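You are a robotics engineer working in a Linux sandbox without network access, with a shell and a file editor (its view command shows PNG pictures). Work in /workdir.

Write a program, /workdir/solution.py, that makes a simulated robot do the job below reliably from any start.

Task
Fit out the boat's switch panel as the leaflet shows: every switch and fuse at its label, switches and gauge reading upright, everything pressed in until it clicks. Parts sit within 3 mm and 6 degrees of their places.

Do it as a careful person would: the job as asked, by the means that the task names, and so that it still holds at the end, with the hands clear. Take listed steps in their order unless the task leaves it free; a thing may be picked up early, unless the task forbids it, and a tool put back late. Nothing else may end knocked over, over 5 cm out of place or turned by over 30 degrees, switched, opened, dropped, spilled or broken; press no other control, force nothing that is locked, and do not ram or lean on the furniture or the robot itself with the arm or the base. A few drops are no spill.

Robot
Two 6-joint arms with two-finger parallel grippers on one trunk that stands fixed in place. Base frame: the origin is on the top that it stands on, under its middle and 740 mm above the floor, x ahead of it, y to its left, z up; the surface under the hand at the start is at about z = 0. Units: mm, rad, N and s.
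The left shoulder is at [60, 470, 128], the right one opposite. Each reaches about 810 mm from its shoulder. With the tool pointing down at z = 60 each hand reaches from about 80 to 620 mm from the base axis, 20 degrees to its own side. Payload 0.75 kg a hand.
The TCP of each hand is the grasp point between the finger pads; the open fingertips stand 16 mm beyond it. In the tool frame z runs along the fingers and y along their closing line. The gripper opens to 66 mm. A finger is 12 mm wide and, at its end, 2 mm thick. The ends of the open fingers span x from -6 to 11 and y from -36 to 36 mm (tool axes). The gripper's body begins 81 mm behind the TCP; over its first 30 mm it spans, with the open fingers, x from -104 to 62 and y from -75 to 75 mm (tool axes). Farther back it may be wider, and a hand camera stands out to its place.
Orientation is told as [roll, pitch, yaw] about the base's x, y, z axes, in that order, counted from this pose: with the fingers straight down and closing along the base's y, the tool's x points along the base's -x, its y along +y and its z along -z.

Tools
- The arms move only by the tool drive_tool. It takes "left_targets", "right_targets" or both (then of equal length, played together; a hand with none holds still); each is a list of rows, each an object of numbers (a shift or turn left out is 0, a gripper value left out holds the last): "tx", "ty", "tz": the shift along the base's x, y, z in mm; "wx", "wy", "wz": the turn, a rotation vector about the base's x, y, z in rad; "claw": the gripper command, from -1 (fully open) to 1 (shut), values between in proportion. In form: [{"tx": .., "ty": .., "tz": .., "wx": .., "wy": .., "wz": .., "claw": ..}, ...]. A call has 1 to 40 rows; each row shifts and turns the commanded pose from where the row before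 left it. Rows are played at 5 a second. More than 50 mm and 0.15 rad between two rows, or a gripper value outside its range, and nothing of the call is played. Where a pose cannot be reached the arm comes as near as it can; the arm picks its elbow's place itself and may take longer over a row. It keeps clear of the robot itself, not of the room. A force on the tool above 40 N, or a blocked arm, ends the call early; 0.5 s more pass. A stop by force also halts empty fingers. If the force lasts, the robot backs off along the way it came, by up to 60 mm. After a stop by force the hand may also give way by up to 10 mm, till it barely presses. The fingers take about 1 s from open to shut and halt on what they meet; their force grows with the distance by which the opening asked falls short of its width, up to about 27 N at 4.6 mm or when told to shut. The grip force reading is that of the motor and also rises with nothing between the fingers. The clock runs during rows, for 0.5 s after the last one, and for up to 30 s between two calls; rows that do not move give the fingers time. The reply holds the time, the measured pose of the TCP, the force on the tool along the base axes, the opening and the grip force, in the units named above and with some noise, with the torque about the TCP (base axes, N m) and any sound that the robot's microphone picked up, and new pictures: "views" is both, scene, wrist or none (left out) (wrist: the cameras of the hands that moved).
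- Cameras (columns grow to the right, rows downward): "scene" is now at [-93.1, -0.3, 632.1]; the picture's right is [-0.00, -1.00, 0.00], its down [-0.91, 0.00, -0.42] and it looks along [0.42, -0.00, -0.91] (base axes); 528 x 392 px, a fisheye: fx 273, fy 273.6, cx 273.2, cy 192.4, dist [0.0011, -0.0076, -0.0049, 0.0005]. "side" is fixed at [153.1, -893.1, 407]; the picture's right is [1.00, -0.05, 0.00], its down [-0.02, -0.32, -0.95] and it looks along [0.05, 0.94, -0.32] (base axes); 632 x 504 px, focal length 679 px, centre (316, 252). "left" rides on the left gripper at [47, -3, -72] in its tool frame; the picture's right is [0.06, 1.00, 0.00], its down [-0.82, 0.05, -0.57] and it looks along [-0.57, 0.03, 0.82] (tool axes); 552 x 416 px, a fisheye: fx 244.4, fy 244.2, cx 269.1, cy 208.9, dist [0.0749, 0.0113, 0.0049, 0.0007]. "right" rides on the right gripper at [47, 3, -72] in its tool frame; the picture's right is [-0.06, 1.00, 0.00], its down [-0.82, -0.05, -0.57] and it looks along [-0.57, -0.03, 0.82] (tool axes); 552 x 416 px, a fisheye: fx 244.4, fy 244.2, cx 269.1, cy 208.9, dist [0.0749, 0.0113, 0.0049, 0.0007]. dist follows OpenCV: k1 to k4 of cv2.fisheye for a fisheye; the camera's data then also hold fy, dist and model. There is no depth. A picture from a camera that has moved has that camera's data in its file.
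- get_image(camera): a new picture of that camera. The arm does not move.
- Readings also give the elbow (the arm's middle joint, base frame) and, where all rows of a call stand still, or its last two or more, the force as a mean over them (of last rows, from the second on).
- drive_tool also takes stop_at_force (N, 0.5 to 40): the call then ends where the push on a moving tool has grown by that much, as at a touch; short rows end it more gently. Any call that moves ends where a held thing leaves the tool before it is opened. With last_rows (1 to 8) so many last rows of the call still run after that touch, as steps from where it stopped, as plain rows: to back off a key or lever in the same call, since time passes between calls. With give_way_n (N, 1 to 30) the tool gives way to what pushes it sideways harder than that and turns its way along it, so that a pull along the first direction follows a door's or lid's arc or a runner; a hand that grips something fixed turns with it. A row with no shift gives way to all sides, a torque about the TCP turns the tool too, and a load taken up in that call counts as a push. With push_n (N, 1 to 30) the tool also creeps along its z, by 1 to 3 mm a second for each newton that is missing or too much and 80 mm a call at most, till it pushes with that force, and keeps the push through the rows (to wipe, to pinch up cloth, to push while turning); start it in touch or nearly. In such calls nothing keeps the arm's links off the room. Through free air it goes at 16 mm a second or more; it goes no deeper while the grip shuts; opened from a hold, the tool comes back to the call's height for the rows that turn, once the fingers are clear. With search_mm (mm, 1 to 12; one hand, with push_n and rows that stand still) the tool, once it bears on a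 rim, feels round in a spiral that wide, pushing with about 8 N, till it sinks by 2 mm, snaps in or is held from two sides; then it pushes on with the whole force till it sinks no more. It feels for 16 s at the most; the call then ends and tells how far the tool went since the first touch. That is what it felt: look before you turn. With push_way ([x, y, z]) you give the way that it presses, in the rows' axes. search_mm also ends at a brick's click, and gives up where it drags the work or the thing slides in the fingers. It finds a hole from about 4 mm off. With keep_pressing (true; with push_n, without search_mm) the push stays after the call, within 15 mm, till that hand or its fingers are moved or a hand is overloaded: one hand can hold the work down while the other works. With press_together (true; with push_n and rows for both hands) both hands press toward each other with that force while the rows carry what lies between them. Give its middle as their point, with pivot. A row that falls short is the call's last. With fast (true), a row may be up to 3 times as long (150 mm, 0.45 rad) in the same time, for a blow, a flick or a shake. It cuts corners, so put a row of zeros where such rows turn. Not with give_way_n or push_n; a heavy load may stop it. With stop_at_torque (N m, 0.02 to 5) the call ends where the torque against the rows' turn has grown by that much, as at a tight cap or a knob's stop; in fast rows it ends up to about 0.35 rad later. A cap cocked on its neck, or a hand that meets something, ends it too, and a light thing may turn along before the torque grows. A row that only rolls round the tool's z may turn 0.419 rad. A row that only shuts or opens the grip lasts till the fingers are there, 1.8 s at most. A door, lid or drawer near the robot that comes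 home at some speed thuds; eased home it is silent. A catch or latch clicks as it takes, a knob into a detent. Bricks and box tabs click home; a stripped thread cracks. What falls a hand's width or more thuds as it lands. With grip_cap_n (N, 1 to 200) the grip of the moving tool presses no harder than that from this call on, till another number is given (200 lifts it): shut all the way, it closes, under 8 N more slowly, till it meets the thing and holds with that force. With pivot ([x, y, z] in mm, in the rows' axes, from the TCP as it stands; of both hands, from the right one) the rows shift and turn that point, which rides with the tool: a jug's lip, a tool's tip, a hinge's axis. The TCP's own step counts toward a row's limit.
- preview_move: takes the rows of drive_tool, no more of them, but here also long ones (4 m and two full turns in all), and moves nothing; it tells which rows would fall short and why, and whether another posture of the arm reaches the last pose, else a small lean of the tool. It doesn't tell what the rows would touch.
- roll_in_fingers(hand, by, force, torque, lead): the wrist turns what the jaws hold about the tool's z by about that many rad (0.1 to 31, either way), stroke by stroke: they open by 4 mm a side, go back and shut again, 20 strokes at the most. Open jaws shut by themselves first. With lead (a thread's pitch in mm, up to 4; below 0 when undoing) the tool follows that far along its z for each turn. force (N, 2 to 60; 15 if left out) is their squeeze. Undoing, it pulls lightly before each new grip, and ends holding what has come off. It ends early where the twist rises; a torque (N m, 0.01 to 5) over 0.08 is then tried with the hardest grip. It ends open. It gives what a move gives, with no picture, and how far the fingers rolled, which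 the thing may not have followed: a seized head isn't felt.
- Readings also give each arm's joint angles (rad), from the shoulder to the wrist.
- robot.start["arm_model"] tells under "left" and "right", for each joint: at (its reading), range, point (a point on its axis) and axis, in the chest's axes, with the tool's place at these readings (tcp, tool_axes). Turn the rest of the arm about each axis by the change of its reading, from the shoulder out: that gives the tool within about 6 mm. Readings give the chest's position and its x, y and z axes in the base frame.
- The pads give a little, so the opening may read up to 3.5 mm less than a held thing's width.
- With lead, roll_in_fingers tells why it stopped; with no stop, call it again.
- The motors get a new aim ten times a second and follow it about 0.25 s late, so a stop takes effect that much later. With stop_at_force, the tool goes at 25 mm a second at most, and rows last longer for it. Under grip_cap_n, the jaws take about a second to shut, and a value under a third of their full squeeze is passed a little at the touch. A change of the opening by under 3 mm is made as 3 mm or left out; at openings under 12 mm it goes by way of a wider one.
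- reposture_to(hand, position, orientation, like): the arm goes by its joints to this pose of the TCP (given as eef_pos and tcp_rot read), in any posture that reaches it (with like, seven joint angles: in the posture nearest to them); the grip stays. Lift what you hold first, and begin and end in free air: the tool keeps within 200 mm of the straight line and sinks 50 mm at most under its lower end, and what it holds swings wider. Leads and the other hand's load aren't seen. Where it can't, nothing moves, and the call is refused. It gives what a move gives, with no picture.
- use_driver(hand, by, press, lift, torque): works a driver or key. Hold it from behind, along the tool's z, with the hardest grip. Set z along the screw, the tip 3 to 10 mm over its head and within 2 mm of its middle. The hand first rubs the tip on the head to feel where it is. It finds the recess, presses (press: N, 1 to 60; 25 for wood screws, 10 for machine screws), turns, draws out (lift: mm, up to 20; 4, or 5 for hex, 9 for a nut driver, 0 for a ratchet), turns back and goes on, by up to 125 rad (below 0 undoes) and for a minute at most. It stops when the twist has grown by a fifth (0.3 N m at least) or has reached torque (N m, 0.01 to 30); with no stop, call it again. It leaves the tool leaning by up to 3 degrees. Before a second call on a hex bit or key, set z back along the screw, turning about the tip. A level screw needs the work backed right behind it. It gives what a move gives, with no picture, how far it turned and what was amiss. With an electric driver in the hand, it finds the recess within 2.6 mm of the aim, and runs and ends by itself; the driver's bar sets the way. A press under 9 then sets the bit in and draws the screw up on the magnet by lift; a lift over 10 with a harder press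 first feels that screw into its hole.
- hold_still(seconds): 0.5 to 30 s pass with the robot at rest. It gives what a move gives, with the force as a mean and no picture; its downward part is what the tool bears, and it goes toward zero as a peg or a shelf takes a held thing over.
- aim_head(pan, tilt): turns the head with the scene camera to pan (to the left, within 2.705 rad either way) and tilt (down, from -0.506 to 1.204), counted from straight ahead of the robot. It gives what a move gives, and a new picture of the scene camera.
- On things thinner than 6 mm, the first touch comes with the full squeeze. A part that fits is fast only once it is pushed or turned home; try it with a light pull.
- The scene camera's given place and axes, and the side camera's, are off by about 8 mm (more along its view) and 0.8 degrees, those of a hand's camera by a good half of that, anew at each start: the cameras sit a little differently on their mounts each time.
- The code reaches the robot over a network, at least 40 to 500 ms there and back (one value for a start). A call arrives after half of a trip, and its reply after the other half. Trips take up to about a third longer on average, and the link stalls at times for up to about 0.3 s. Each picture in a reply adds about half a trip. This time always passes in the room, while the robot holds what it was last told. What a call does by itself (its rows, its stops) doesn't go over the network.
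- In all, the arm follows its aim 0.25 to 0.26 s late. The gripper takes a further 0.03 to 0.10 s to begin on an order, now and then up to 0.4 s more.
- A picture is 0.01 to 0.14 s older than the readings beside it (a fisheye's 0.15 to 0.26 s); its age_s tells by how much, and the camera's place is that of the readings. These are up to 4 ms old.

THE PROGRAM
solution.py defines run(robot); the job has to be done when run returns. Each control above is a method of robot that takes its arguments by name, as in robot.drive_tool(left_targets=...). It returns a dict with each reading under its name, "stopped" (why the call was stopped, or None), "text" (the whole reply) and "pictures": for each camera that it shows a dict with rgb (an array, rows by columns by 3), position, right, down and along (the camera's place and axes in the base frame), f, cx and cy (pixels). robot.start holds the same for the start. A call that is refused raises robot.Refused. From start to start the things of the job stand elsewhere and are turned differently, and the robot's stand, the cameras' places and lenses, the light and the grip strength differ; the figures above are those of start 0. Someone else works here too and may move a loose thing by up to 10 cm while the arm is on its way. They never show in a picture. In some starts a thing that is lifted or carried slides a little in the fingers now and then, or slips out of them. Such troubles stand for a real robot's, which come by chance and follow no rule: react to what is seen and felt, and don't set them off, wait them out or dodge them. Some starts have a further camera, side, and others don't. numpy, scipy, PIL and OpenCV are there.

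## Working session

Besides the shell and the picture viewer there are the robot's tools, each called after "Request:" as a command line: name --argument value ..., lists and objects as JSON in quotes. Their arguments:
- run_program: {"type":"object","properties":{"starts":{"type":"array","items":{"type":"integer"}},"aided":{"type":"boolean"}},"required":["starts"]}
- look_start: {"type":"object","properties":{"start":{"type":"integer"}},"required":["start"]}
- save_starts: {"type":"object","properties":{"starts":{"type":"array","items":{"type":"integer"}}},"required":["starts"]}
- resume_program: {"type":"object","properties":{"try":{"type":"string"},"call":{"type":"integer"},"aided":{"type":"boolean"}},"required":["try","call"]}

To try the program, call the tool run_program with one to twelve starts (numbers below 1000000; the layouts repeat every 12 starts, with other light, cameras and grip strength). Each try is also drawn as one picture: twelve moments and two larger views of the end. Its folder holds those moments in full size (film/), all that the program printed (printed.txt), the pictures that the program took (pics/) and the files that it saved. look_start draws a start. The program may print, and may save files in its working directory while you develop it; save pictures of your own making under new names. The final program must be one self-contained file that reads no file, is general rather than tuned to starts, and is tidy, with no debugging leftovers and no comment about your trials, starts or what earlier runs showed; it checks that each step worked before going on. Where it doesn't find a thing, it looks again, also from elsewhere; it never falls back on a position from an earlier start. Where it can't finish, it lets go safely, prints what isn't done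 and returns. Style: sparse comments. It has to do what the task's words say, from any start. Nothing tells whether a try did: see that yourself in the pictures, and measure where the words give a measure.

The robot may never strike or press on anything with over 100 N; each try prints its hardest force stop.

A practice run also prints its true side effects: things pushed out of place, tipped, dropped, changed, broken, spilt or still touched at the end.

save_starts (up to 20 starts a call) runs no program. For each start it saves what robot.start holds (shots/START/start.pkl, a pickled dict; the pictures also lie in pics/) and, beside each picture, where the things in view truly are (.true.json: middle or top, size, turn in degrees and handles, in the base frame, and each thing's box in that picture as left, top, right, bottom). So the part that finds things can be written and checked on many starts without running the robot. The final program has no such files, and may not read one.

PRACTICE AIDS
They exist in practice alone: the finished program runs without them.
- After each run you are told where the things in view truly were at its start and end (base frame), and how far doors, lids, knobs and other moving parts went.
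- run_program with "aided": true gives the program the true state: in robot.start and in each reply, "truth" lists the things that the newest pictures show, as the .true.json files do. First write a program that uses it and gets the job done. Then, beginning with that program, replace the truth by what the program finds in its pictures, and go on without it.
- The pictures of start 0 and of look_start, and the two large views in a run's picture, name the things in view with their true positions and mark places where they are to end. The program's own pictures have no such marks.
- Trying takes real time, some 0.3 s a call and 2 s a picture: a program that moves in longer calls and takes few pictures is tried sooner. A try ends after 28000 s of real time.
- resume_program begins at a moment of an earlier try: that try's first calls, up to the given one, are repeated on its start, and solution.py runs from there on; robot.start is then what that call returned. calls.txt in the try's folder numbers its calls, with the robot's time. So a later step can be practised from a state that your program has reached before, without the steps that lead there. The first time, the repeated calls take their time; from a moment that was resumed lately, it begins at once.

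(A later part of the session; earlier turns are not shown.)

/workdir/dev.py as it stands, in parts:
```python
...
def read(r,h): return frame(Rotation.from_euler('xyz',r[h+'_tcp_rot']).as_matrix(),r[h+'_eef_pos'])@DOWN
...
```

```bash
cd /workdir; cat > lg.sh <<'EOF'
#!/bin/bash
# short log
for d in "$@"; do echo "#### $d"; grep -v "^panel\| push\| hover\| dip\| deep\|\*\*\*\|^search$\|^marks\|^overview\|^leaflet\|^find panel\|^calib" $d/out.txt | cut -c1-170; done
EOF
chmod +x lg.sh; ./lg.sh runs/026_start13 | head -230; cat runs/026_start13/printed.txt
```

```text
#### runs/026_start13
stand 0.51
search gauge 0.94 white switch 0.79 blue switch 0.77 outlet 0.72 red switch 0.69 dust cap 0.66 yellow switch 0.63 green switch 0.62
== red switch
plan left 0 0.00 53 True
pre 0.82 [ 1.5 -1.6 0.2 0. -0. 1.4]
plan left 0 0.00 53 True
pre 0.78 [ 1.2 -0.5 0. 0.1 -0.1 -0.1]
grip 37.80 0.89 [ 0.1 0.9 0.8 0. -0. 0.4]
apart 0.19 0.76 0.77
hold q 0.80 [ 0.1 -0. -0.2 -0.2 -0.1 -0. ] slid 1.00 [ 0.2 -0. -0.3 -0.1 -0.1 0. ]
apart 0.38 0.63 0.63
hold q 0.64 [-0. -0.2 -0. -0.1 0.5 0.3] slid 1.02 [-0.1 -0.1 -0. -0.1 0.6 0.3]
apart 0.10 0.63 0.63
hold q 0.63 [ 0.1 -0. 0.1 -0. -0.1 0.1] slid 1.02 [ 0. -0. 0.1 0. -0.1 0.1]
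sits q 0.87 rate 0.68 marks 0.71 [-0.1 0.1 1. 0.3 -0.3 -0.2]
seated True True
== white switch
plan left 0 0.00 53 True
pre 0.90 [ 1.7 -0.7 0.4 0. 0. -1. ]
plan left 0 0.00 53 True
pre 0.77 [ 0.5 -0.1 0.3 0. 0. -0.5]
grip 37.80 0.94 [-0.5 0.4 -0.3 -0.1 -0.1 0.4]
apart 3.68 -0.40 -0.62
hold q 0.57 [ 0.2 -0.3 0.2 -0. 0.8 0.1] slid 1.01 [ 8.6 -0.1 3.5 -0. -19.5 0.3]
apart 4.31 0.31 0.46
hold q 0.64 [ 0.1 -0. -0.4 -0.1 -0.3 0.1] slid 1.23 [ 9.4 -0.1 1.4 -0.2 -20.4 0.3]
sits q 0.89 rate 0.78 marks 0.80 [ 0.1 0.1 0.6 0.2 -0.2 0.4]
seated True True
== blue switch
plan left 0 0.00 53 True
pre 0.86 [ 0.6 -1.5 0.1 0.1 0. -1.7]
plan left 0 0.00 53 True
pre 0.81 [ 0.7 -0.7 0.1 0.1 -0. 0.4]
grip 37.80 0.99 [-1.1 0.2 -0.1 -0.4 0. 0.5]
apart 1.90 0.78 0.79
hold q 0.78 [ 1. -0.2 -0.2 -0.3 0.1 0.4] slid 1.03 [ 1. -0.2 -0.4 -0.4 0.3 0.5]
apart 0.33 0.64 0.64
hold q 0.74 [-0.1 -0. -0.2 0.1 0.3 -0.1] slid 0.97 [ 0. 0.1 -0.6 0.1 0.6 -0. ]
sits q 0.81 rate 0.74 marks 0.66 [-0.1 0.1 1.2 0.1 -0.4 -0.6]
seated True True
== green switch
plan left 0 0.20 53 True
pre 0.68 [-0.3 0.5 0.2 0. 0. -0.4]
plan left 0 0.20 53 True
pre 0.70 [ 0. -0. -0. 0. -0. -0.2]
grip 37.80 0.99 [ 0.6 0.8 -0.6 -0.1 0.1 0.2]
apart 0.50 0.61 0.61
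hold q 0.76 [ 0.4 -0.1 -0.1 -0.1 -0.3 0. ] slid 1.01 [ 0.5 -0.1 -0.3 -0.1 -0.1 0.1]
apart 0.50 0.25 0.25
hold q 0.64 [ 0.1 0. -0.2 0.1 0.2 -0. ] slid 1.01 [ 0.2 0.1 -0.7 0.1 0.9 0.1]
sits q 0.70 rate 0.46 marks 0.50 [-0. 0.1 0.7 0.1 0.3 -0.4]
seated True True
== yellow switch
plan left 0 0.40 53 True
pre 0.78 [-1.2 -0.1 0.1 0. 0. -0.3]
plan left 0 0.40 53 True
pre 0.70 [ 0.3 0.4 -0. 0. 0.1 0.4]
grip 37.80 1.14 [-1.1 -0.3 0.5 0.1 -0.3 -0.1]
apart 2.76 0.58 0.59
hold q 0.72 [ 1.2 0.1 0.4 -0.1 0.6 -0.1] slid 0.97 [ 1.3 0.1 0.2 -0. 0.8 -0.1]
apart 0.31 0.31 0.31
hold q 0.63 [ 0. 0. -0.1 -0. 0.5 0.1] slid 1.00 [ 0.1 0.1 -0.3 -0. 0.7 0.1]
apart 0.60 0.33 0.34
hold q 0.68 [ 0.9 -0. -0. 0. -1.3 0. ] slid 1.03 [ 1.2 0. -0.2 -0. -1.5 0.1]
sits q 0.83 rate 0.42 marks 0.77 [-0.2 0.2 0.7 0.3 0.7 0.6]
seated True True
== orange fuse
search blue fuse 0.79 yellow fuse 0.74 orange fuse 0.72 purple fuse 0.38 red fuse 0.00
plan right 0 0.20 19.20 True
pre 0.80 [-0. 0.7 0. 0. -0. 1.4]
plan right 0 0.20 19.20 True
pre 0.77 [-0.2 0.4 0. 0. -0. 1.8]
grip 3.80 0.40 [-0.3 -0.9 -0.1 0.1 -0. 0.2]
apart 0.62 0.37 0.37
hold q 0.59 [ 0.5 0.1 0.1 -0. -0.1 -0.1] slid 1.01 [ 1.5 0. -0.4 -0.1 -3. -0. ]
apart 0.57 0.67 0.63
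hold q 0.63 [-0.1 -0.2 0.1 -0.1 -0.1 0.3] slid 1.13 [-0.8 -0.2 1.1 -0. -1.2 0.3]
sits q 0.81 rate 0.85 marks 0.00 [-0.2 0.1 0.1 0.9 -0.8 2.5]
seated True True
== purple fuse
search red fuse 0.59 purple fuse 0.40
search purple fuse 0.72
plan right 0 0.00 19.20 True
pre 0.88 [-0.8 -0.2 0. 0. -0. -0.6]
plan right 0 0.00 19.20 True
pre 0.89 [-0.5 2.1 0. 0. -0. -1.4]
grip 3.80 0.97 [-0.5 -0.1 -0.1 0.1 -0. 0. ]
apart 0.89 0.48 0.45
hold q 0.79 [ 0.8 -0. 0. 0. -0.1 0.1] slid 1.08 [ 1.6 -0. 0.2 -0. -4. 0. ]
apart 1.73 0.49 0.43
hold q 0.69 [-0.2 -0. 0. 0. -0. 0.1] slid 1.24 [ 0.6 0.1 1.7 0. -8.3 0. ]
sits q 0.95 rate 0.89 marks 0.00 [ 0.1 0.2 0.7 1.2 -0.1 0.5]
seated True True
== red fuse
plan right 0 0.00 19.20 True
pre 0.72 [ 1.9 -0.3 0. 0. -0. 2.7]
plan right 0 0.00 19.20 True
pre 0.81 [-0.2 3.6 0. -0. -0. -1.4]
grip 3.80 0.93 [ 0.3 -0.5 -0.2 0.2 0.1 -0.2]
apart 1.27 0.54 0.49
hold q 0.80 [ 1. -0.1 0.1 0. -0.1 -0. ] slid 1.13 [ 2. -0.1 0.4 0. -5.4 -0. ]
apart 0.32 0.63 0.60
hold q 0.64 [ 0.1 -0.1 0.1 0. -0.1 0.1] slid 1.55 [ 0.2 -0. 1.5 0.1 -4.8 0. ]
apart 0.35 0.68 0.64
hold q 0.46 [-0.4 0. -0. 0.1 -0. -0.1] slid 0.94 [ 0.6 0. 0.4 0.1 -5.5 -0.1]
sits q 0.81 rate 0.87 marks 0.00 [-0. 0.1 0.9 1.3 -0.3 1.4]
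seated True True
== yellow fuse
plan right 0 0.00 19.20 True
pre 0.77 [-0. -4.6 -0. 0. -0. 7.6]
plan right 0 0.00 19.20 True
pre 0.87 [ 0.2 1.3 0. -0. 0. -6.5]
grip 3.80 0.81 [-0.5 -0. -0.3 -0.1 -0.2 -0.1]
apart 1.08 0.59 0.59
hold q 0.72 [ 0.9 0.1 0. 0. -0.1 -0.1] slid 1.01 [ 1.4 0. -0.4 0. -1.1 -0.1]
apart 0.74 0.77 0.73
hold q 0.53 [-0.4 -0.3 0.1 -0.1 -0. 0.4] slid 1.07 [-0.5 -0.2 1.9 -0.1 -3.9 0.3]
sits q 0.95 rate 0.90 marks 0.00 [-0.2 0.3 0.6 0.5 -0.9 3.3]
seated True True
== blue fuse
plan right 0 0.00 19.20 True
pre 0.82 [ 1.1 -1. -0. 0. -0. 0.5]
plan right 0 0.00 19.20 True
pre 0.85 [ 0.1 0.5 0. 0.1 -0. 0.2]
grip 3.80 0.89 [-0.2 -0.7 -0.3 0.1 -0.1 -0.1]
apart 0.26 0.66 0.64
hold q 0.89 [ 0.2 -0. -0.1 -0.1 -0.1 0.1] slid 1.00 [ 1.4 -0.1 -0.6 -0.1 -4.4 -0.1]
apart 0.36 0.56 0.55
hold q 0.76 [ 0. -0.1 0.1 0. -0. 0.2] slid 1.08 [-0.3 -0.1 1.2 -0. -1.6 0.1]
sits q 0.97 rate 0.83 marks 0.00 [-0. 0.1 0.2 1.6 -0.5 0.3]
seated True True
== gauge
plan right 60 0.00 49.50 True
pre 0.79 [ 2. 0.5 0.1 -0.1 0. 0. ]
plan right 165 0.00 49.50 True
pre 0.77 [-0.5 -0.4 0.4 0. 0.1 -0. ]
grip 34.20 2.90 [-2.3 0.1 -1.2 -0.2 -0.7 -0.5]
apart 0.25 0.19 0.18
hold q 0.99 [-0. 0.1 0.3 0.2 0.1 -0. ] slid 1.00 [ 0. 0.1 0.4 0.2 0.1 -0. ]
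apart 0.14 0.69 0.69
hold q 0.90 [ 0. 0. 0.2 0.1 0. -0. ] slid 1.00 [ 0.2 -0.1 0.4 0. -0.2 -0. ]
sits q 1.00 rate 0.85 marks 0.85 [-0.2 -0. -0. 0.1 -0.3 0. ]
seated True True
== outlet
plan right 75 0.00 49.90 True
pre 0.81 [ 2.3 -1.9 0.2 0.1 -0. -0. ]
plan right 75 0.00 49.90 True
pre 0.79 [-0.2 0.3 0.1 0.1 -0. -0. ]
grip 34.40 0.67 [-0.7 0. 0.3 -0.2 -0.1 -0.1]
apart 1.01 0.64 0.65
hold q 0.71 [ 0.2 0.8 -0. 0.2 -0.2 -0. ] slid 1.00 [ 0.2 0.8 -0. 0.2 -0.2 -0. ]
apart 0.49 -0.12 -0.11
hold q 0.73 [ 0.1 0.2 -0.2 -0.1 0. -0. ] slid 1.05 [ 0.2 0.3 -0.6 -0.4 0. -0. ]
sits q 0.92 rate -0.03 marks 0.00 [-0.1 -0.2 1. 0.1 -0.1 0. ]
seated True True
== dust cap
plan right 120 0.00 27.30 True
pre 0.92 [-0.7 -0.8 0. 0. 0. 0. ]
plan right 105 0.00 27.30 True
pre 0.91 [-0.3 0.4 -0.1 -0. -0. -0. ]
grip 12.00 0.73 [-0.3 0.2 -0. -0.1 0.1 0.4]
apart 0.96 0.79 0.86
hold q 0.75 [-0.1 0.3 -0.3 -0.5 -0.2 -0. ] slid 1.15 [-0.5 2.4 -3.8 3.6 0.9 0. ]
apart 0.75 0.86 0.85
hold q 0.90 [-0.2 -0.3 0. 0.6 0.2 0. ] slid 1.02 [-0.3 0.2 -0.5 2.7 0.7 -0. ]
sits q 1.00 rate 0.96 marks 0.00 [-0.1 -0.1 0.7 0. -0.3 -0. ]
seated True True
The panel is fitted out.
cpu 62
```

View /workdir/runs/026_start13/film.png

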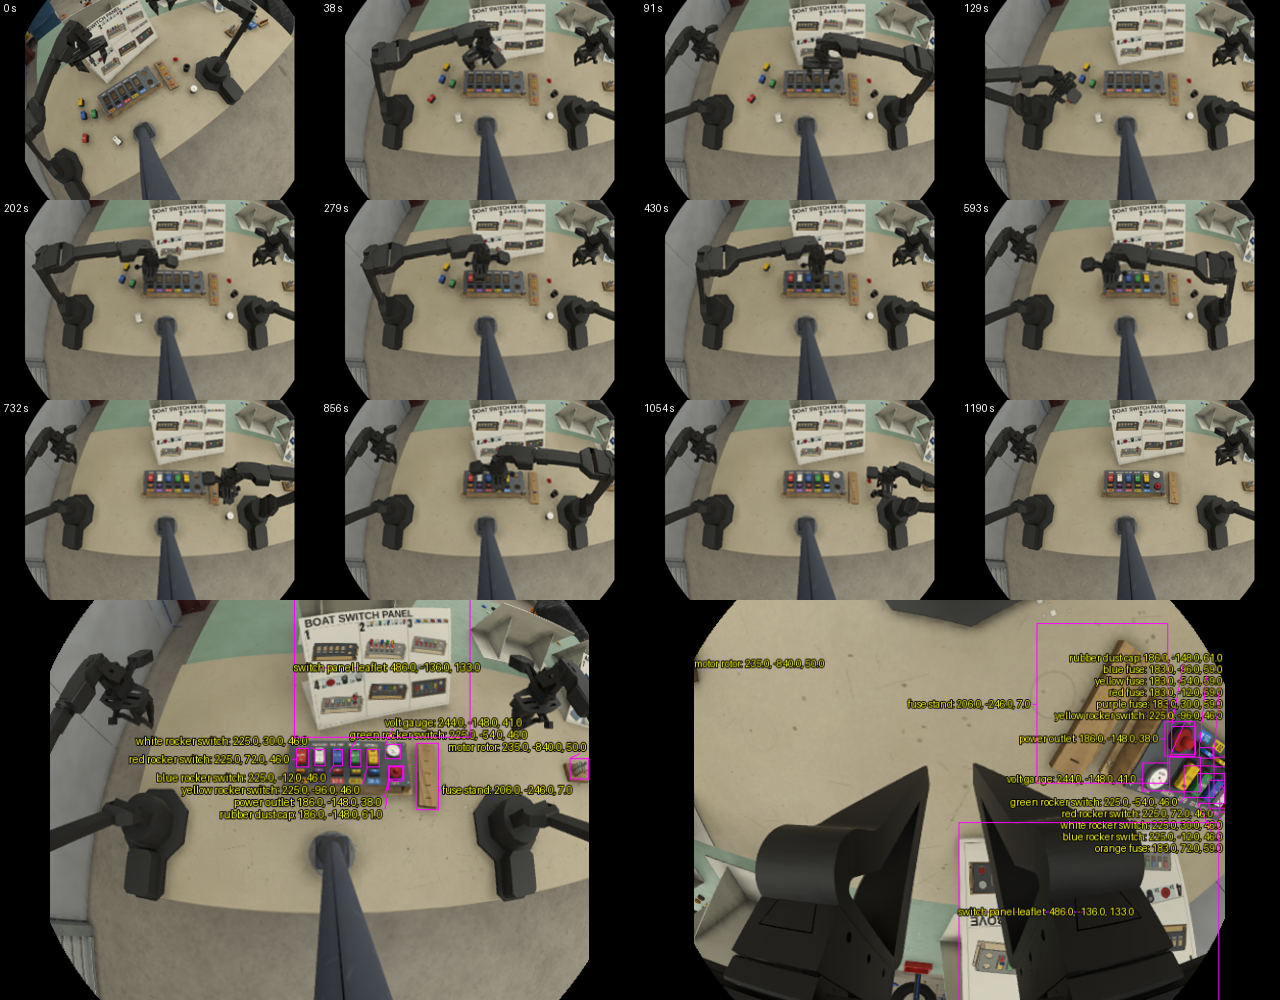

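Request:
run_program --starts '[14,15,16,17,18,19,20,21,22,23]'

```text
start 14: the program ran to its end; ended at 1306 s after 795 calls; force stops 0; side effects: none; picture: runs/027_start14/film.png
truly, at the start (base frame, mm): red rocker switch middle [162.0, 300.0, 18.0], turned -124.0 degrees; white rocker switch middle [90.0, 181.0, 18.0], turned -69.0 degrees; blue rocker switch middle [169.0, 203.0, 18.0], turned -62.0 degrees; green rocker switch middle [357.0, 109.0, 18.0], turned -88.0 degrees; yellow rocker switch middle [300.0, 186.0, 18.0], turned -94.0 degrees; orange fuse middle [347.0, -171.0, 17.0], turned -76.0 degrees; purple fuse middle [413.0, -155.0, 17.0], turned -76.0 degrees; red fuse middle [281.0, -188.0, 17.0], turned -76.0 degrees; yellow fuse middle [380.0, -163.0, 17.0], turned -76.0 degrees; blue fuse middle [314.0, -180.0, 17.0], turned -76.0 degrees; volt gauge middle [195.0, -316.0, 17.0], turned -107.0 degrees; power outlet middle [174.0, -234.0, 20.0], turned -122.0 degrees; rubber dust cap middle [437.0, -301.0, 12.0], turned -60.0 degrees; fuse stand middle [347.0, -172.0, 7.0], turned 14.0 degrees; switch panel leaflet middle [601.0, 56.0, 133.0], turned -93.0 degrees
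truly, at the end (base frame, mm): red rocker switch middle [275.0, 122.0, 46.0], turned -91.0 degrees; white rocker switch middle [275.0, 80.0, 46.0], turned -90.0 degrees; blue rocker switch middle [275.0, 38.0, 46.0], turned -90.0 degrees; green rocker switch middle [275.0, -4.0, 46.0], turned -90.0 degrees; yellow rocker switch middle [275.0, -46.0, 46.0], turned -90.0 degrees; orange fuse middle [350.0, -170.0, 17.0], turned -76.0 degrees; purple fuse middle [233.0, 80.0, 59.0], turned -89.0 degrees; red fuse middle [233.0, 38.0, 59.0], turned -90.0 degrees; yellow fuse middle [233.0, -4.0, 59.0], turned -90.0 degrees; blue fuse middle [233.0, -46.0, 59.0], turned -90.0 degrees; volt gauge middle [294.0, -98.0, 41.0], turned -90.0 degrees; power outlet middle [236.0, -98.0, 38.0], turned -160.0 degrees; rubber dust cap middle [236.0, -98.0, 61.0], turned 102.0 degrees; fuse stand middle [350.0, -171.0, 7.0], turned 14.0 degrees; motor rotor middle [285.0, -790.0, 50.0], turned -80.0 degrees; rotor holder middle [285.0, -820.0, 10.0], turned -90.0 degrees

start 15: the program ran to its end; ended at 1533 s after 974 calls; force stops 3, the hardest at 43 N; side effects: none; picture: runs/027_start15/film.png
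truly, at the start (base frame, mm): red rocker switch middle [35.0, 196.0, 18.0], turned -93.0 degrees; white rocker switch middle [-3.0, 147.0, 18.0], turned -69.0 degrees; blue rocker switch middle [143.0, 278.0, 18.0], turned -93.0 degrees; green rocker switch middle [118.0, 223.0, 18.0], turned -86.0 degrees; yellow rocker switch middle [273.0, 130.0, 18.0], turned -113.0 degrees; orange fuse middle [189.0, -191.0, 17.0], turned -93.0 degrees; purple fuse middle [257.0, -194.0, 17.0], turned -93.0 degrees; red fuse middle [121.0, -188.0, 17.0], turned -93.0 degrees; yellow fuse middle [223.0, -192.0, 17.0], turned -93.0 degrees; blue fuse middle [155.0, -189.0, 17.0], turned -93.0 degrees; volt gauge middle [46.0, -222.0, 17.0], turned -58.0 degrees; power outlet middle [100.0, -312.0, 20.0], turned -78.0 degrees; rubber dust cap middle [260.0, -280.0, 12.0], turned -87.0 degrees; switch panel leaflet middle [467.0, -39.0, 133.0], turned -90.0 degrees; fuse stand middle [189.0, -191.0, 7.0], turned -3.0 degrees
truly, at the end (base frame, mm): red rocker switch middle [175.0, 122.0, 46.0], turned -90.0 degrees; white rocker switch middle [175.0, 80.0, 46.0], turned -90.0 degrees; blue rocker switch middle [175.0, 38.0, 46.0], turned -91.0 degrees; green rocker switch middle [175.0, -4.0, 46.0], turned -90.0 degrees; yellow rocker switch middle [175.0, -46.0, 46.0], turned -90.0 degrees; orange fuse middle [133.0, 122.0, 59.0], turned -90.0 degrees; purple fuse middle [133.0, 80.0, 59.0], turned -91.0 degrees; red fuse middle [133.0, 39.0, 62.0], turned -86.0 degrees; yellow fuse middle [133.0, -4.0, 59.0], turned -91.0 degrees; blue fuse middle [133.0, -46.0, 59.0], turned -91.0 degrees; volt gauge middle [194.0, -98.0, 41.0], turned -91.0 degrees; power outlet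 middle [136.0, -98.0, 38.0], turned 58.0 degrees; rubber dust cap middle [136.0, -98.0, 61.0], turned -44.0 degrees; fuse stand middle [196.0, -190.0, 7.0], turned -2.0 degrees; motor rotor middle [185.0, -790.0, 50.0], turned -80.0 degrees; rotor holder middle [185.0, -820.0, 10.0], turned -90.0 degrees

start 16: the program ran to its end; ended at 2283 s after 1463 calls; force stops 5, the hardest at 46 N; side effects: none; picture: runs/027_start16/film.png
truly, at the start (base frame, mm): red rocker switch middle [62.0, 230.0, 18.0], turned -123.0 degrees; white rocker switch middle [73.0, 99.0, 18.0], turned -129.0 degrees; blue rocker switch middle [301.0, 117.0, 18.0], turned -80.0 degrees; green rocker switch middle [204.0, 139.0, 18.0], turned -85.0 degrees; yellow rocker switch middle [384.0, 163.0, 18.0], turned -98.0 degrees; orange fuse middle [275.0, -236.0, 17.0], turned -93.0 degrees; purple fuse middle [343.0, -239.0, 17.0], turned -93.0 degrees; red fuse middle [207.0, -232.0, 17.0], turned -93.0 degrees; yellow fuse middle [309.0, -237.0, 17.0], turned -93.0 degrees; blue fuse middle [241.0, -234.0, 17.0], turned -93.0 degrees; volt gauge middle [42.0, -247.0, 17.0], turned -49.0 degrees; power outlet middle [156.0, -345.0, 17.0], turned -51.0 degrees; rubber dust cap middle [415.0, -318.0, 12.0], turned -99.0 degrees; switch panel leaflet middle [545.0, 28.0, 133.0], turned -96.0 degrees; fuse stand middle [275.0, -236.0, 7.0], turned -3.0 degrees
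truly, at the end (base frame, mm): red rocker switch middle [225.0, 72.0, 46.0], turned -90.0 degrees; white rocker switch middle [225.0, 30.0, 46.0], turned -90.0 degrees; blue rocker switch middle [225.0, -12.0, 46.0], turned -90.0 degrees; green rocker switch middle [225.0, -54.0, 46.0], turned -89.0 degrees; yellow rocker switch middle [225.0, -96.0, 46.0], turned -90.0 degrees; orange fuse middle [183.0, 72.0, 59.0], turned -90.0 degrees; purple fuse middle [183.0, 30.0, 59.0], turned -90.0 degrees; red fuse middle [183.0, -12.0, 59.0], turned -90.0 degrees; yellow fuse middle [183.0, -54.0, 59.0], turned -90.0 degrees; blue fuse middle [183.0, -96.0, 59.0], turned -91.0 degrees; volt gauge middle [244.0, -148.0, 41.0], turned -92.0 degrees; power outlet middle [156.0, -345.0, 17.0], turned -51.0 degrees; rubber dust cap middle [185.0, -148.0, 51.0], turned -128.0 degrees; fuse stand middle [282.0, -234.0, 7.0], turned -2.0 degrees; motor rotor middle [235.0, -840.0, 50.0], turned -80.0 degrees

start 17: the program ran to its end; ended at 963 s after 612 calls; force stops 0; side effects: none; picture: runs/027_start17/film.png
truly, at the start (base frame, mm): red rocker switch middle [47.0, 262.0, 18.0], turned -85.0 degrees; white rocker switch middle [0.0, 216.0, 18.0], turned -99.0 degrees; blue rocker switch middle [156.0, 317.0, 18.0], turned -88.0 degrees; green rocker switch middle [118.0, 211.0, 18.0], turned -113.0 degrees; yellow rocker switch middle [304.0, 216.0, 18.0], turned -74.0 degrees; orange fuse middle [158.0, -201.0, 17.0], turned -90.0 degrees; purple fuse middle [226.0, -201.0, 17.0], turned -90.0 degrees; red fuse middle [90.0, -201.0, 17.0], turned -90.0 degrees; yellow fuse middle [192.0, -201.0, 17.0], turned -90.0 degrees; blue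 fuse middle [124.0, -201.0, 17.0], turned -90.0 degrees; volt gauge middle [-6.0, -164.0, 17.0], turned -116.0 degrees; power outlet middle [84.0, -320.0, 20.0], turned -96.0 degrees; rubber dust cap middle [204.0, -306.0, 12.0], turned -117.0 degrees; switch panel leaflet middle [448.0, -77.0, 133.0], turned -80.0 degrees; fuse stand middle [158.0, -201.0, 7.0], turned 0.0 degrees
truly, at the end (base frame, mm): red rocker switch middle [175.0, 122.0, 46.0], turned -90.0 degrees; white rocker switch middle [175.0, 80.0, 46.0], turned -90.0 degrees; blue rocker switch middle [175.0, 38.0, 46.0], turned -90.0 degrees; green rocker switch middle [175.0, -4.0, 46.0], turned -90.0 degrees; yellow rocker switch middle [175.0, -46.0, 46.0], turned -90.0 degrees; orange fuse middle [133.0, 122.0, 59.0], turned -90.0 degrees; purple fuse middle [133.0, 80.0, 59.0], turned -91.0 degrees; yellow fuse middle [133.0, -4.0, 59.0], turned -91.0 degrees; blue fuse middle [133.0, -46.0, 59.0], turned -90.0 degrees; volt gauge middle [194.0, -98.0, 41.0], turned -90.0 degrees; power outlet middle [136.0, -98.0, 38.0], turned 87.0 degrees; rubber dust cap middle [136.0, -98.0, 61.0], turned -1.0 degrees; fuse stand middle [161.0, -197.0, 7.0], turned 1.0 degrees; motor rotor middle [185.0, -790.0, 50.0], turned -80.0 degrees; switch panel leaflet middle [448.0, -77.0, 133.0], turned -80.0 degrees; rotor holder middle [185.0, -820.0, 10.0], turned -90.0 degrees

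start 18: the program ran to its end; ended at 1066 s after 709 calls; force stops 1, the hardest at 43 N; side effects: none; picture: runs/027_start18/film.png
truly, at the start (base frame, mm): red rocker switch middle [291.0, -181.0, 18.0], turned 69.0 degrees; white rocker switch middle [214.0, -262.0, 18.0], turned 69.0 degrees; blue rocker switch middle [67.0, -305.0, 18.0], turned 83.0 degrees; green rocker switch middle [220.0, -199.0, 18.0], turned 110.0 degrees; yellow rocker switch middle [3.0, -138.0, 18.0], turned 111.0 degrees; orange fuse middle [221.0, 201.0, 17.0], turned 82.0 degrees; purple fuse middle [154.0, 210.0, 17.0], turned 82.0 degrees; red fuse middle [289.0, 192.0, 17.0], turned 82.0 degrees; yellow fuse middle [188.0, 206.0, 17.0], turned 82.0 degrees; blue fuse middle [255.0, 196.0, 17.0], turned 82.0 degrees; volt gauge middle [78.0, 225.0, 17.0], turned 135.0 degrees; power outlet middle [163.0, 285.0, 20.0], turned 61.0 degrees; rubber dust cap middle [10.0, 252.0, 12.0], turned 60.0 degrees; fuse stand middle [221.0, 201.0, 7.0], turned 172.0 degrees
truly, at the end (base frame, mm): red rocker switch middle [125.0, -122.0, 46.0], turned 90.0 degrees; white rocker switch middle [125.0, -80.0, 46.0], turned 90.0 degrees; blue rocker switch middle [125.0, -38.0, 46.0], turned 90.0 degrees; green rocker switch middle [125.0, 4.0, 46.0], turned 90.0 degrees; yellow rocker switch middle [125.0, 46.0, 46.0], turned 90.0 degrees; orange fuse middle [167.0, -122.0, 60.0], turned 90.0 degrees; purple fuse middle [167.0, -80.0, 59.0], turned 91.0 degrees; red fuse middle [167.0, -38.0, 59.0], turned 91.0 degrees; yellow fuse middle [167.0, 4.0, 59.0], turned 91.0 degrees; blue fuse middle [167.0, 46.0, 59.0], turned 91.0 degrees; volt gauge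 middle [106.0, 98.0, 41.0], turned 90.0 degrees; power outlet middle [164.0, 98.0, 38.0], turned 48.0 degrees; rubber dust cap middle [164.0, 98.0, 61.0], turned -119.0 degrees; fuse stand middle [220.0, 200.0, 7.0], turned 172.0 degrees; motor rotor middle [115.0, 790.0, 50.0], turned 100.0 degrees

start 19: the program ran to its end; ended at 2493 s after 1246 calls; force stops 0; side effects: none; picture: runs/027_start19/film.png
truly, at the start (base frame, mm): red rocker switch middle [43.0, 233.0, 18.0], turned -108.0 degrees; white rocker switch middle [134.0, 162.0, 18.0], turned -94.0 degrees; blue rocker switch middle [320.0, 93.0, 18.0], turned -101.0 degrees; green rocker switch middle [319.0, 40.0, 18.0], turned -55.0 degrees; yellow rocker switch middle [261.0, 218.0, 18.0], turned -79.0 degrees; orange fuse middle [210.0, -258.0, 17.0], turned -85.0 degrees; purple fuse middle [278.0, -252.0, 17.0], turned -85.0 degrees; red fuse middle [142.0, -263.0, 17.0], turned -85.0 degrees; yellow fuse middle [244.0, -255.0, 17.0], turned -85.0 degrees; blue fuse middle [176.0, -260.0, 17.0], turned -85.0 degrees; volt gauge middle [54.0, -236.0, 17.0], turned -112.0 degrees; power outlet middle [209.0, -327.0, 20.0], turned -84.0 degrees; rubber dust cap middle [275.0, -387.0, 12.0], turned -98.0 degrees; switch panel leaflet middle [504.0, -170.0, 133.0], turned -103.0 degrees; fuse stand middle [210.0, -258.0, 7.0], turned 5.0 degrees
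truly, at the end (base frame, mm): red rocker switch middle [225.0, 72.0, 46.0], turned -90.0 degrees; white rocker switch middle [225.0, 30.0, 46.0], turned -90.0 degrees; blue rocker switch middle [225.0, -12.0, 46.0], turned -91.0 degrees; green rocker switch middle [225.0, -54.0, 46.0], turned -90.0 degrees; yellow rocker switch middle [225.0, -96.0, 46.0], turned -90.0 degrees; orange fuse middle [183.0, 72.0, 59.0], turned -90.0 degrees; purple fuse middle [183.0, 30.0, 59.0], turned -91.0 degrees; red fuse middle [146.0, -261.0, 17.0], turned -86.0 degrees; yellow fuse middle [183.0, -54.0, 59.0], turned -90.0 degrees; blue fuse middle [183.0, -96.0, 59.0], turned -92.0 degrees; volt gauge middle [244.0, -148.0, 41.0], turned -91.0 degrees; power outlet middle [152.0, -357.0, 20.0], turned -85.0 degrees; rubber dust cap middle [191.0, -151.0, 21.0], turned -138.0 degrees; fuse stand middle [214.0, -256.0, 7.0], turned 4.0 degrees; switch panel leaflet middle [504.0, -170.0, 133.0], turned -103.0 degrees; motor rotor middle [235.0, -840.0, 50.0], turned -80.0 degrees

start 20: the program ran to its end; ended at 2282 s after 1167 calls; force stops 0; side effects: none; picture: runs/027_start20/film.png
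truly, at the start (base frame, mm): red rocker switch middle [24.0, 207.0, 18.0], turned -68.0 degrees; white rocker switch middle [23.0, 146.0, 18.0], turned -94.0 degrees; blue rocker switch middle [107.0, 245.0, 18.0], turned -109.0 degrees; green rocker switch middle [185.0, 216.0, 18.0], turned -108.0 degrees; yellow rocker switch middle [294.0, 97.0, 18.0], turned -57.0 degrees; orange fuse middle [207.0, -195.0, 17.0], turned -99.0 degrees; purple fuse middle [274.0, -206.0, 17.0], turned -99.0 degrees; red fuse middle [140.0, -184.0, 17.0], turned -99.0 degrees; yellow fuse middle [240.0, -200.0, 17.0], turned -99.0 degrees; blue fuse middle [173.0, -189.0, 17.0], turned -99.0 degrees; volt gauge middle [61.0, -169.0, 17.0], turned -70.0 degrees; power outlet middle [54.0, -269.0, 20.0], turned -62.0 degrees; rubber dust cap middle [135.0, -333.0, 12.0], turned -95.0 degrees; switch panel leaflet middle [497.0, -37.0, 133.0], turned -97.0 degrees; fuse stand middle [207.0, -195.0, 7.0], turned -9.0 degrees
truly, at the end (base frame, mm): red rocker switch middle [175.0, 122.0, 46.0], turned -90.0 degrees; white rocker switch middle [175.0, 80.0, 46.0], turned -90.0 degrees; blue rocker switch middle [175.0, 38.0, 46.0], turned -90.0 degrees; green rocker switch middle [175.0, -4.0, 46.0], turned -90.0 degrees; yellow rocker switch middle [175.0, -46.0, 46.0], turned -90.0 degrees; orange fuse middle [133.0, 122.0, 59.0], turned -90.0 degrees; purple fuse middle [133.0, 80.0, 59.0], turned -90.0 degrees; red fuse middle [133.0, 38.0, 59.0], turned -90.0 degrees; yellow fuse middle [133.0, -4.0, 59.0], turned -91.0 degrees; blue fuse middle [133.0, -46.0, 59.0], turned -91.0 degrees; volt gauge middle [194.0, -98.0, 41.0], turned -91.0 degrees; power outlet middle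 [136.0, -98.0, 38.0], turned 43.0 degrees; rubber dust cap middle [136.0, -98.0, 61.0], turned -35.0 degrees; fuse stand middle [211.0, -193.0, 7.0], turned -9.0 degrees; motor rotor middle [185.0, -790.0, 50.0], turned -80.0 degrees; rotor holder middle [185.0, -820.0, 10.0], turned -90.0 degrees

start 21: the program ran to its end; ended at 1166 s after 717 calls; force stops 0; side effects: none; picture: runs/027_start21/film.png
truly, at the start (base frame, mm): red rocker switch middle [190.0, -283.0, 18.0], turned 91.0 degrees; white rocker switch middle [305.0, -112.0, 18.0], turned 109.0 degrees; blue rocker switch middle [180.0, -233.0, 18.0], turned 122.0 degrees; green rocker switch middle [229.0, -107.0, 18.0], turned 103.0 degrees; yellow rocker switch middle [87.0, -226.0, 18.0], turned 63.0 degrees; orange fuse middle [174.0, 188.0, 17.0], turned 96.0 degrees; purple fuse middle [106.0, 181.0, 17.0], turned 96.0 degrees; red fuse middle [241.0, 195.0, 17.0], turned 96.0 degrees; yellow fuse middle [140.0, 185.0, 17.0], turned 96.0 degrees; blue fuse middle [208.0, 192.0, 17.0], turned 96.0 degrees; volt gauge middle [200.0, 267.0, 17.0], turned 64.0 degrees; power outlet middle [-5.0, 226.0, 20.0], turned 124.0 degrees; rubber dust cap middle [85.0, 267.0, 12.0], turned 70.0 degrees; fuse stand middle [174.0, 188.0, 7.0], turned -174.0 degrees
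truly, at the end (base frame, mm): red rocker switch middle [125.0, -122.0, 46.0], turned 90.0 degrees; white rocker switch middle [125.0, -80.0, 46.0], turned 90.0 degrees; blue rocker switch middle [125.0, -38.0, 46.0], turned 90.0 degrees; green rocker switch middle [125.0, 4.0, 46.0], turned 90.0 degrees; yellow rocker switch middle [125.0, 46.0, 46.0], turned 90.0 degrees; orange fuse middle [167.0, -122.0, 59.0], turned 91.0 degrees; purple fuse middle [167.0, -80.0, 59.0], turned 90.0 degrees; red fuse middle [167.0, -38.0, 59.0], turned 90.0 degrees; yellow fuse middle [167.0, 4.0, 59.0], turned 90.0 degrees; blue fuse middle [167.0, 46.0, 59.0], turned 90.0 degrees; volt gauge middle [106.0, 98.0, 41.0], turned 90.0 degrees; power outlet middle [164.0, 98.0, 38.0], turned -87.0 degrees; rubber dust cap middle [164.0, 98.0, 61.0], turned 117.0 degrees; fuse stand middle [178.0, 187.0, 7.0], turned -175.0 degrees; motor rotor middle [115.0, 790.0, 50.0], turned 100.0 degrees

start 22: the program ran to its end; ended at 1110 s after 638 calls; force stops 0; side effects: none; picture: runs/027_start22/film.png
truly, at the start (base frame, mm): red rocker switch middle [69.0, 167.0, 18.0], turned -110.0 degrees; white rocker switch middle [175.0, 201.0, 18.0], turned -71.0 degrees; blue rocker switch middle [300.0, 231.0, 18.0], turned -90.0 degrees; green rocker switch middle [245.0, 152.0, 18.0], turned -60.0 degrees; yellow rocker switch middle [312.0, 129.0, 18.0], turned -121.0 degrees; orange fuse middle [143.0, -234.0, 17.0], turned -99.0 degrees; purple fuse middle [210.0, -244.0, 17.0], turned -99.0 degrees; red fuse middle [76.0, -223.0, 17.0], turned -99.0 degrees; yellow fuse middle [177.0, -239.0, 17.0], turned -99.0 degrees; blue fuse middle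 [109.0, -229.0, 17.0], turned -99.0 degrees; volt gauge middle [173.0, -336.0, 17.0], turned -75.0 degrees; power outlet middle [299.0, -260.0, 20.0], turned -114.0 degrees; rubber dust cap middle [312.0, -347.0, 12.0], turned -104.0 degrees; fuse stand middle [143.0, -234.0, 7.0], turned -9.0 degrees; switch panel leaflet middle [513.0, -105.0, 133.0], turned -79.0 degrees
truly, at the end (base frame, mm): red rocker switch middle [225.0, 72.0, 46.0], turned -90.0 degrees; white rocker switch middle [64.0, 134.0, 12.0], turned -45.0 degrees; blue rocker switch middle [225.0, -12.0, 46.0], turned -90.0 degrees; green rocker switch middle [225.0, -54.0, 46.0], turned -90.0 degrees; yellow rocker switch middle [225.0, -96.0, 46.0], turned -90.0 degrees; orange fuse middle [183.0, 72.0, 59.0], turned -90.0 degrees; purple fuse middle [183.0, 30.0, 59.0], turned -90.0 degrees; red fuse middle [183.0, -12.0, 59.0], turned -90.0 degrees; yellow fuse middle [183.0, -54.0, 59.0], turned -90.0 degrees; blue fuse middle [183.0, -96.0, 59.0], turned -91.0 degrees; volt gauge middle [244.0, -148.0, 41.0], turned -90.0 degrees; power outlet middle [186.0, -148.0, 38.0], turned -157.0 degrees; rubber dust cap middle [186.0, -148.0, 61.0], turned -14.0 degrees; fuse stand middle [144.0, -233.0, 7.0], turned -9.0 degrees; switch panel leaflet middle [513.0, -105.0, 133.0], turned -79.0 degrees; motor rotor middle [235.0, -840.0, 50.0], turned -80.0 degrees

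start 23: the program ran to its end; ended at 995 s after 648 calls; force stops 0; side effects: none; picture: runs/027_start23/film.png
truly, at the start (base frame, mm): red rocker switch middle [49.0, 226.0, 18.0], turned -94.0 degrees; white rocker switch middle [162.0, 168.0, 18.0], turned -107.0 degrees; blue rocker switch middle [308.0, 226.0, 18.0], turned -124.0 degrees; green rocker switch middle [320.0, 76.0, 18.0], turned -89.0 degrees; yellow rocker switch middle [407.0, 134.0, 18.0], turned -85.0 degrees; orange fuse middle [217.0, -239.0, 17.0], turned -95.0 degrees; purple fuse middle [285.0, -246.0, 17.0], turned -95.0 degrees; red fuse middle [150.0, -233.0, 17.0], turned -95.0 degrees; yellow fuse middle [251.0, -242.0, 17.0], turned -95.0 degrees; blue fuse middle [184.0, -236.0, 17.0], turned -95.0 degrees; volt gauge middle [131.0, -325.0, 17.0], turned -65.0 degrees; power outlet middle [210.0, -378.0, 20.0], turned -95.0 degrees; rubber dust cap middle [322.0, -307.0, 12.0], turned -106.0 degrees; switch panel leaflet middle [510.0, -170.0, 133.0], turned -104.0 degrees; fuse stand middle [217.0, -239.0, 7.0], turned -5.0 degrees
truly, at the end (base frame, mm): red rocker switch middle [225.0, 72.0, 46.0], turned -90.0 degrees; white rocker switch middle [225.0, 30.0, 46.0], turned -90.0 degrees; blue rocker switch middle [225.0, -12.0, 46.0], turned -90.0 degrees; green rocker switch middle [225.0, -54.0, 46.0], turned -90.0 degrees; yellow rocker switch middle [225.0, -96.0, 46.0], turned -90.0 degrees; orange fuse middle [183.0, 72.0, 59.0], turned -90.0 degrees; purple fuse middle [183.0, 30.0, 59.0], turned -90.0 degrees; red fuse middle [183.0, -12.0, 59.0], turned -91.0 degrees; yellow fuse middle [183.0, -54.0, 59.0], turned -90.0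 degrees; blue fuse middle [183.0, -96.0, 59.0], turned -91.0 degrees; volt gauge middle [244.0, -148.0, 41.0], turned -92.0 degrees; power outlet middle [186.0, -148.0, 38.0], turned 87.0 degrees; rubber dust cap middle [186.0, -148.0, 61.0], turned -16.0 degrees; fuse stand middle [222.0, -239.0, 7.0], turned -5.0 degrees; switch panel leaflet middle [510.0, -170.0, 133.0], turned -104.0 degrees; motor rotor middle [235.0, -840.0, 50.0], turned -80.0 degrees
```

```bash
cd /workdir && cat > tr.py <<'EOF'
import sys,glob,re,collections
for d in sorted(glob.glob(f'/workdir/runs/{sys.argv[1]}*')):
    s=open(d+'/out.txt').read(); parts=s.split('\n== ')
    o=[]
    for p in parts[1:]:
        L=p.split('\n'); tr=collections.Counter(re.sub('the %s'%L[0],'it',l[14:]) for l in L if l.startswith('Trying'))
        h=sum(l.strip().startswith('hover') for l in L); pr=sum(l.strip().startswith('press') for l in L); st=sum('STOP' in l for l in L)
        if tr or h>2 or pr or st or 'seated True' not in p: o.append('%s[hov %d%s%s] %s%s'%(L[0],h,' press %d'%pr if pr else '',' stop %d'%st if st else '',dict(tr) if tr else '','' if 'seated True' in p else ' FAIL'))
    print(d.split('/')[-1],[l for l in s.split('\n') if l.startswith(('Not fitted','The panel','Stopped','Traceback'))]); [print('   ',x) for x in o]
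EOF
python3 tr.py 027; cat > sec.sh <<'EOF'
#!/bin/bash
# sec.sh run part [filter]
awk -v p="== $2" '$0==p{f=1;next} /^== /{f=0} f' /workdir/runs/$1/out.txt | grep -v "${3:-^search$}" | cut -c1-170
EOF
chmod +x sec.sh
```

```text
027_start14 ['Not fitted: orange fuse.']
    orange fuse[hov 0] {'it is not where it was.': 10} FAIL
    yellow fuse[hov 4] 
    outlet[hov 2 press 3] 
027_start15 ['Not fitted: red fuse.']
    purple fuse[hov 1 press 5 stop 1] 
    red fuse[hov 1 press 4 stop 2] {'it has slipped out.': 1, 'there is no grip for it.': 7} FAIL
    gauge[hov 4 press 5 stop 1] 
027_start16 ['Not fitted: outlet, dust cap.']
    white switch[hov 1] {'it sits askew in the fingers.': 1}
    blue switch[hov 11 press 5 stop 2] {'it is not where it was.': 1, 'it does not enter.': 1}
    green switch[hov 1 press 2] 
    yellow switch[hov 1] {'the fingers have missed it.': 1}
    outlet[hov 0] {'there is no grip for it.': 10} FAIL
    dust cap[hov 6 press 19 stop 3]  FAIL
027_start17 ['The panel is fitted out.']
027_start18 ['The panel is fitted out.']
    gauge[hov 2 press 5 stop 1] {'it is not where it was.': 1}
027_start19 ['Not fitted: red fuse, outlet, dust cap.']
    yellow switch[hov 2] {'it cannot be pressed.': 1}
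    red fuse[hov 0] {'there is no grip for it.': 10} FAIL
    outlet[hov 0] {'there is no grip for it.': 10} FAIL
    dust cap[hov 3 press 10] {'it is not in its seat.': 2, 'it is not to be found.': 5} FAIL
027_start20 ['The panel is fitted out.']
    white switch[hov 19] {'it is not in its seat.': 3, 'it does not enter.': 1, 'it is not where it was.': 1}
027_start21 ['The panel is fitted out.']
    dust cap[hov 1] {'the fingers have missed it.': 1}
027_start22 ['Not fitted: white switch.']
    white switch[hov 2] {'it sits askew in the fingers.': 1, 'there is no grip for it.': 9} FAIL
027_start23 ['The panel is fitted out.']
    orange fuse[hov 3] 
```

```bash
cd /workdir && ./sec.sh 027_start14 "orange fuse" | head -24; ./sec.sh 027_start14 "yellow fuse" "^search$\|^panel\|apart" | head -50;  ./sec.sh 027_start14 "outlet" "^search$\|^panel\|apart"
```

```text
search yellow fuse 0.81 blue fuse 0.78 orange fuse 0.75 purple fuse 0.70 red fuse 0.43
plan right 180 -0.50 19.20 True
pre 0.02 [-0.4 1.8 0. -0. 0. -1.2]
Trying again: the orange fuse is not where it was.
overview 0.64
stand 0.60
plan right 180 -0.50 19.20 True
pre 0.00 [-1.2 1.8 0. -0. -0. -0.6]
Trying again: the orange fuse is not where it was.
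overview 0.64
stand 0.58
plan right 180 -0.50 19.20 True
pre -0.03 [-1.5 1.5 0. -0. -0. 0.7]
Trying again: the orange fuse is not where it was.
overview 0.64
stand 0.60
plan right 180 -0.50 19.20 True
pre 0.06 [-1.3 1.9 -0. -0. -0. -1.3]
Trying again: the orange fuse is not where it was.
overview 0.63
stand 0.59
plan right 180 -0.50 19.20 True
pre -0.01 [-1.4 1.8 0. -0. -0. -1.5]
Trying again: the orange fuse is not where it was.
plan right 0 0.00 19.20 True
pre 0.81 [ 0.6 -3.3 -0. 0. -0. -1.6]
neighbour orange fuse 0.40
plan right 0 0.00 19.20 True
pre 0.79 [ 0.7 0.3 -0.1 -0. -0. -1.2]
neighbour orange fuse 0.41
grip 3.80 0.91 [-0.6 -0.4 -0.9 -0. -0.2 0.2]
hold q 0.75 [ 0.2 0.2 0. 0. -0.1 -0.1] slid 1.13 [ 0.8 0.2 0.4 0. -3.5 -0. ]
hold q 0.58 [ 0.1 0.3 0.1 -0.1 0. 0.3] slid 1.14 [-0.2 0.2 2.2 -0.1 -2.5 0.4]
 hover [ 1.7 0.4 17.7 0.5 -0.2 -0.1] -4
 dip [ 0. 0.3 6. 1. 1.2 -0.1] 5
 push [ 0. 0. -4.] [ 0.3 0.2 5.4 0.1 0.5 -0. ] 16
 push [ 0 0 -6] [ 0.2 0.2 5.3 -0.1 0.1 -0. ] 18
 push [ 0 0 -8] [ 0.2 0.1 5.3 -0.1 0.1 -0. ] 17
hold q 0.57 [ 0.1 -0.1 0.1 -0.2 0. 0.5] slid 1.01 [-0.3 -0.1 0.9 -0.2 0.1 0.7]
 hover [ 0.8 -0. 13.9 -0. -0. -0.3] 1
 dip [ 0.4 0.4 6.9 0.3 0.6 -0.3] 4
 push [ 0. 0. -4.] [ 0.7 0.3 5.7 0.1 0.3 -0.3] 13
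 push [ 0 0 -6] [ 0.5 0.3 5.4 -0.1 -0.2 -0.3] 12
 push [ 0 0 -8] [ 0.4 0.3 5.4 -0.1 -0.2 -0.3] 17
hold q 0.56 [-0.1 0. 0.1 -0. 0. 0. ] slid 1.12 [-0.4 -0.1 1.6 -0.1 -2.1 0.4]
 hover [ 1.5 -0.2 12.7 0. -0.2 -0.8] -5
 dip [ 1.4 0.3 7.2 0.2 0.2 -0.8] 3
 push [ 0. 0. -4.] [ 0.3 0.4 6. 0.3 0.3 -0.5] 12
 push [ 0 0 -6] [ 0.2 0.4 5.9 0.1 -0.1 -0.5] 15
 push [ 0 0 -8] [ 0.3 0.4 5.8 -0.1 -0.1 -0.3] 13
hold q 0.56 [-0.1 -0.1 0.1 -0.2 0. 0.1] slid 1.05 [-0.4 -0.2 0.8 -0.2 -0.3 0.4]
 hover [ 0.2 -0.7 16.7 -0.4 0.1 -0.6] -4
 dip [-0.4 0.4 6.7 0.1 1. -0.6] 2
 push [ 0. 0. -4.] [-0. 0.5 4.4 0. 0.5 -0.1] 11
 push [ 0 0 -6] [ 0.1 0.6 4. -0. 0.1 -0.1] 13
 push [ 0 0 -10] [ 0.1 0.4 3.5 -0.2 0. -0.1] 18
 push [ 0 0 -14] [ 0.1 0.4 3.5 -0.2 0. -0.1] 20
 push [ 6. 0. -14.] [ 1.3 0.8 2.1 0.9 -0.8 -0.6] 23
*** snap 937.40
 push [ -6. 0. -14.] [-0.1 0.2 -1.4 -1.9 1. 1.3] 10
sits q 0.97 rate 0.91 marks 0.00 [-0.4 -0.2 1.4 -2. -0.9 -1.5]
seated True True
plan right 315 0.00 49.90 True
pre 0.77 [ 3.6 0.3 0.2 -0.1 -0.1 -0. ]
plan right 150 0.00 49.90 True
pre 0.73 [-0.5 0.5 0.1 0.1 0.2 0. ]
grip 35.00 1.37 [ 0.9 0.6 -0.6 -0.3 0.1 0.2]
hold q 0.70 [-0.3 0.3 0.2 0.4 0.2 -0. ] slid 1.00 [-0.3 0.3 0.3 0.5 0.3 -0. ]
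hold q 0.37 [ 0.4 -0.4 -0.1 -0.5 -0.7 0. ] slid 1.30 [ 1.7 -0.9 0.3 -1.6 -3. 0. ]
 hover [ 0.7 -3.3 35.2 -4.2 -2.8 -0.9] -1
 dip [ 1.9 -2.5 29. -3.5 -2.6 -0.6] 10
 push [ 0. 2. -4.] [-0.1 -1.1 27.3 -4.9 -0.6 -0.6] 13
 push [ 0 0 -6] [ 0.1 -1.1 27.1 -5.1 -0.4 -0.5] 18
hold q 0.43 [-0.3 0.3 0.2 0.2 0.2 0. ] slid 1.14 [-1.8 1.2 0. 1.9 3.1 -0. ]
 hover [ 0.5 -1.3 34.9 -5.7 -0.1 1.3] -2
 dip [-0.6 0.8 22.9 -4.4 0.9 1.6] -1
 deep [-0. 0.2 1.9 -0. 0. 0.3] 4
 push [ 0 0 -6] [ 0.2 0.5 -0.1 -0. 0.2 0.4] 10
 push [ 0 0 -10] [ 0.2 0.3 -0.6 -0. 0.1 0.5] 16
 push [ 0 0 -14] [ 0.2 -0. -0.9 -0.1 0.1 0.3] 21
 push [ 0 0 -18] [-0.2 -0. -2.6 0. 0.2 0.5] 23
sits q 0.69 rate -0.00 marks 0.00 [0.3 0. 1.7 0. 0.5 0. ]
seated False False
press 8 [-0.5 0.5 -0.4 -0.3 -0.1 0.7] 16
press 14 [-0.6 0.3 -0.5 -0. -0.4 0.6] 21
*** snap 1215.90
press 20 [-1.1 0.2 -1.3 -0.2 -0.5 0.6] 26
sits q 0.77 rate 0.12 marks 0.00 [0. 0.1 0.4 0. 0. 0. ]
seated True True
```

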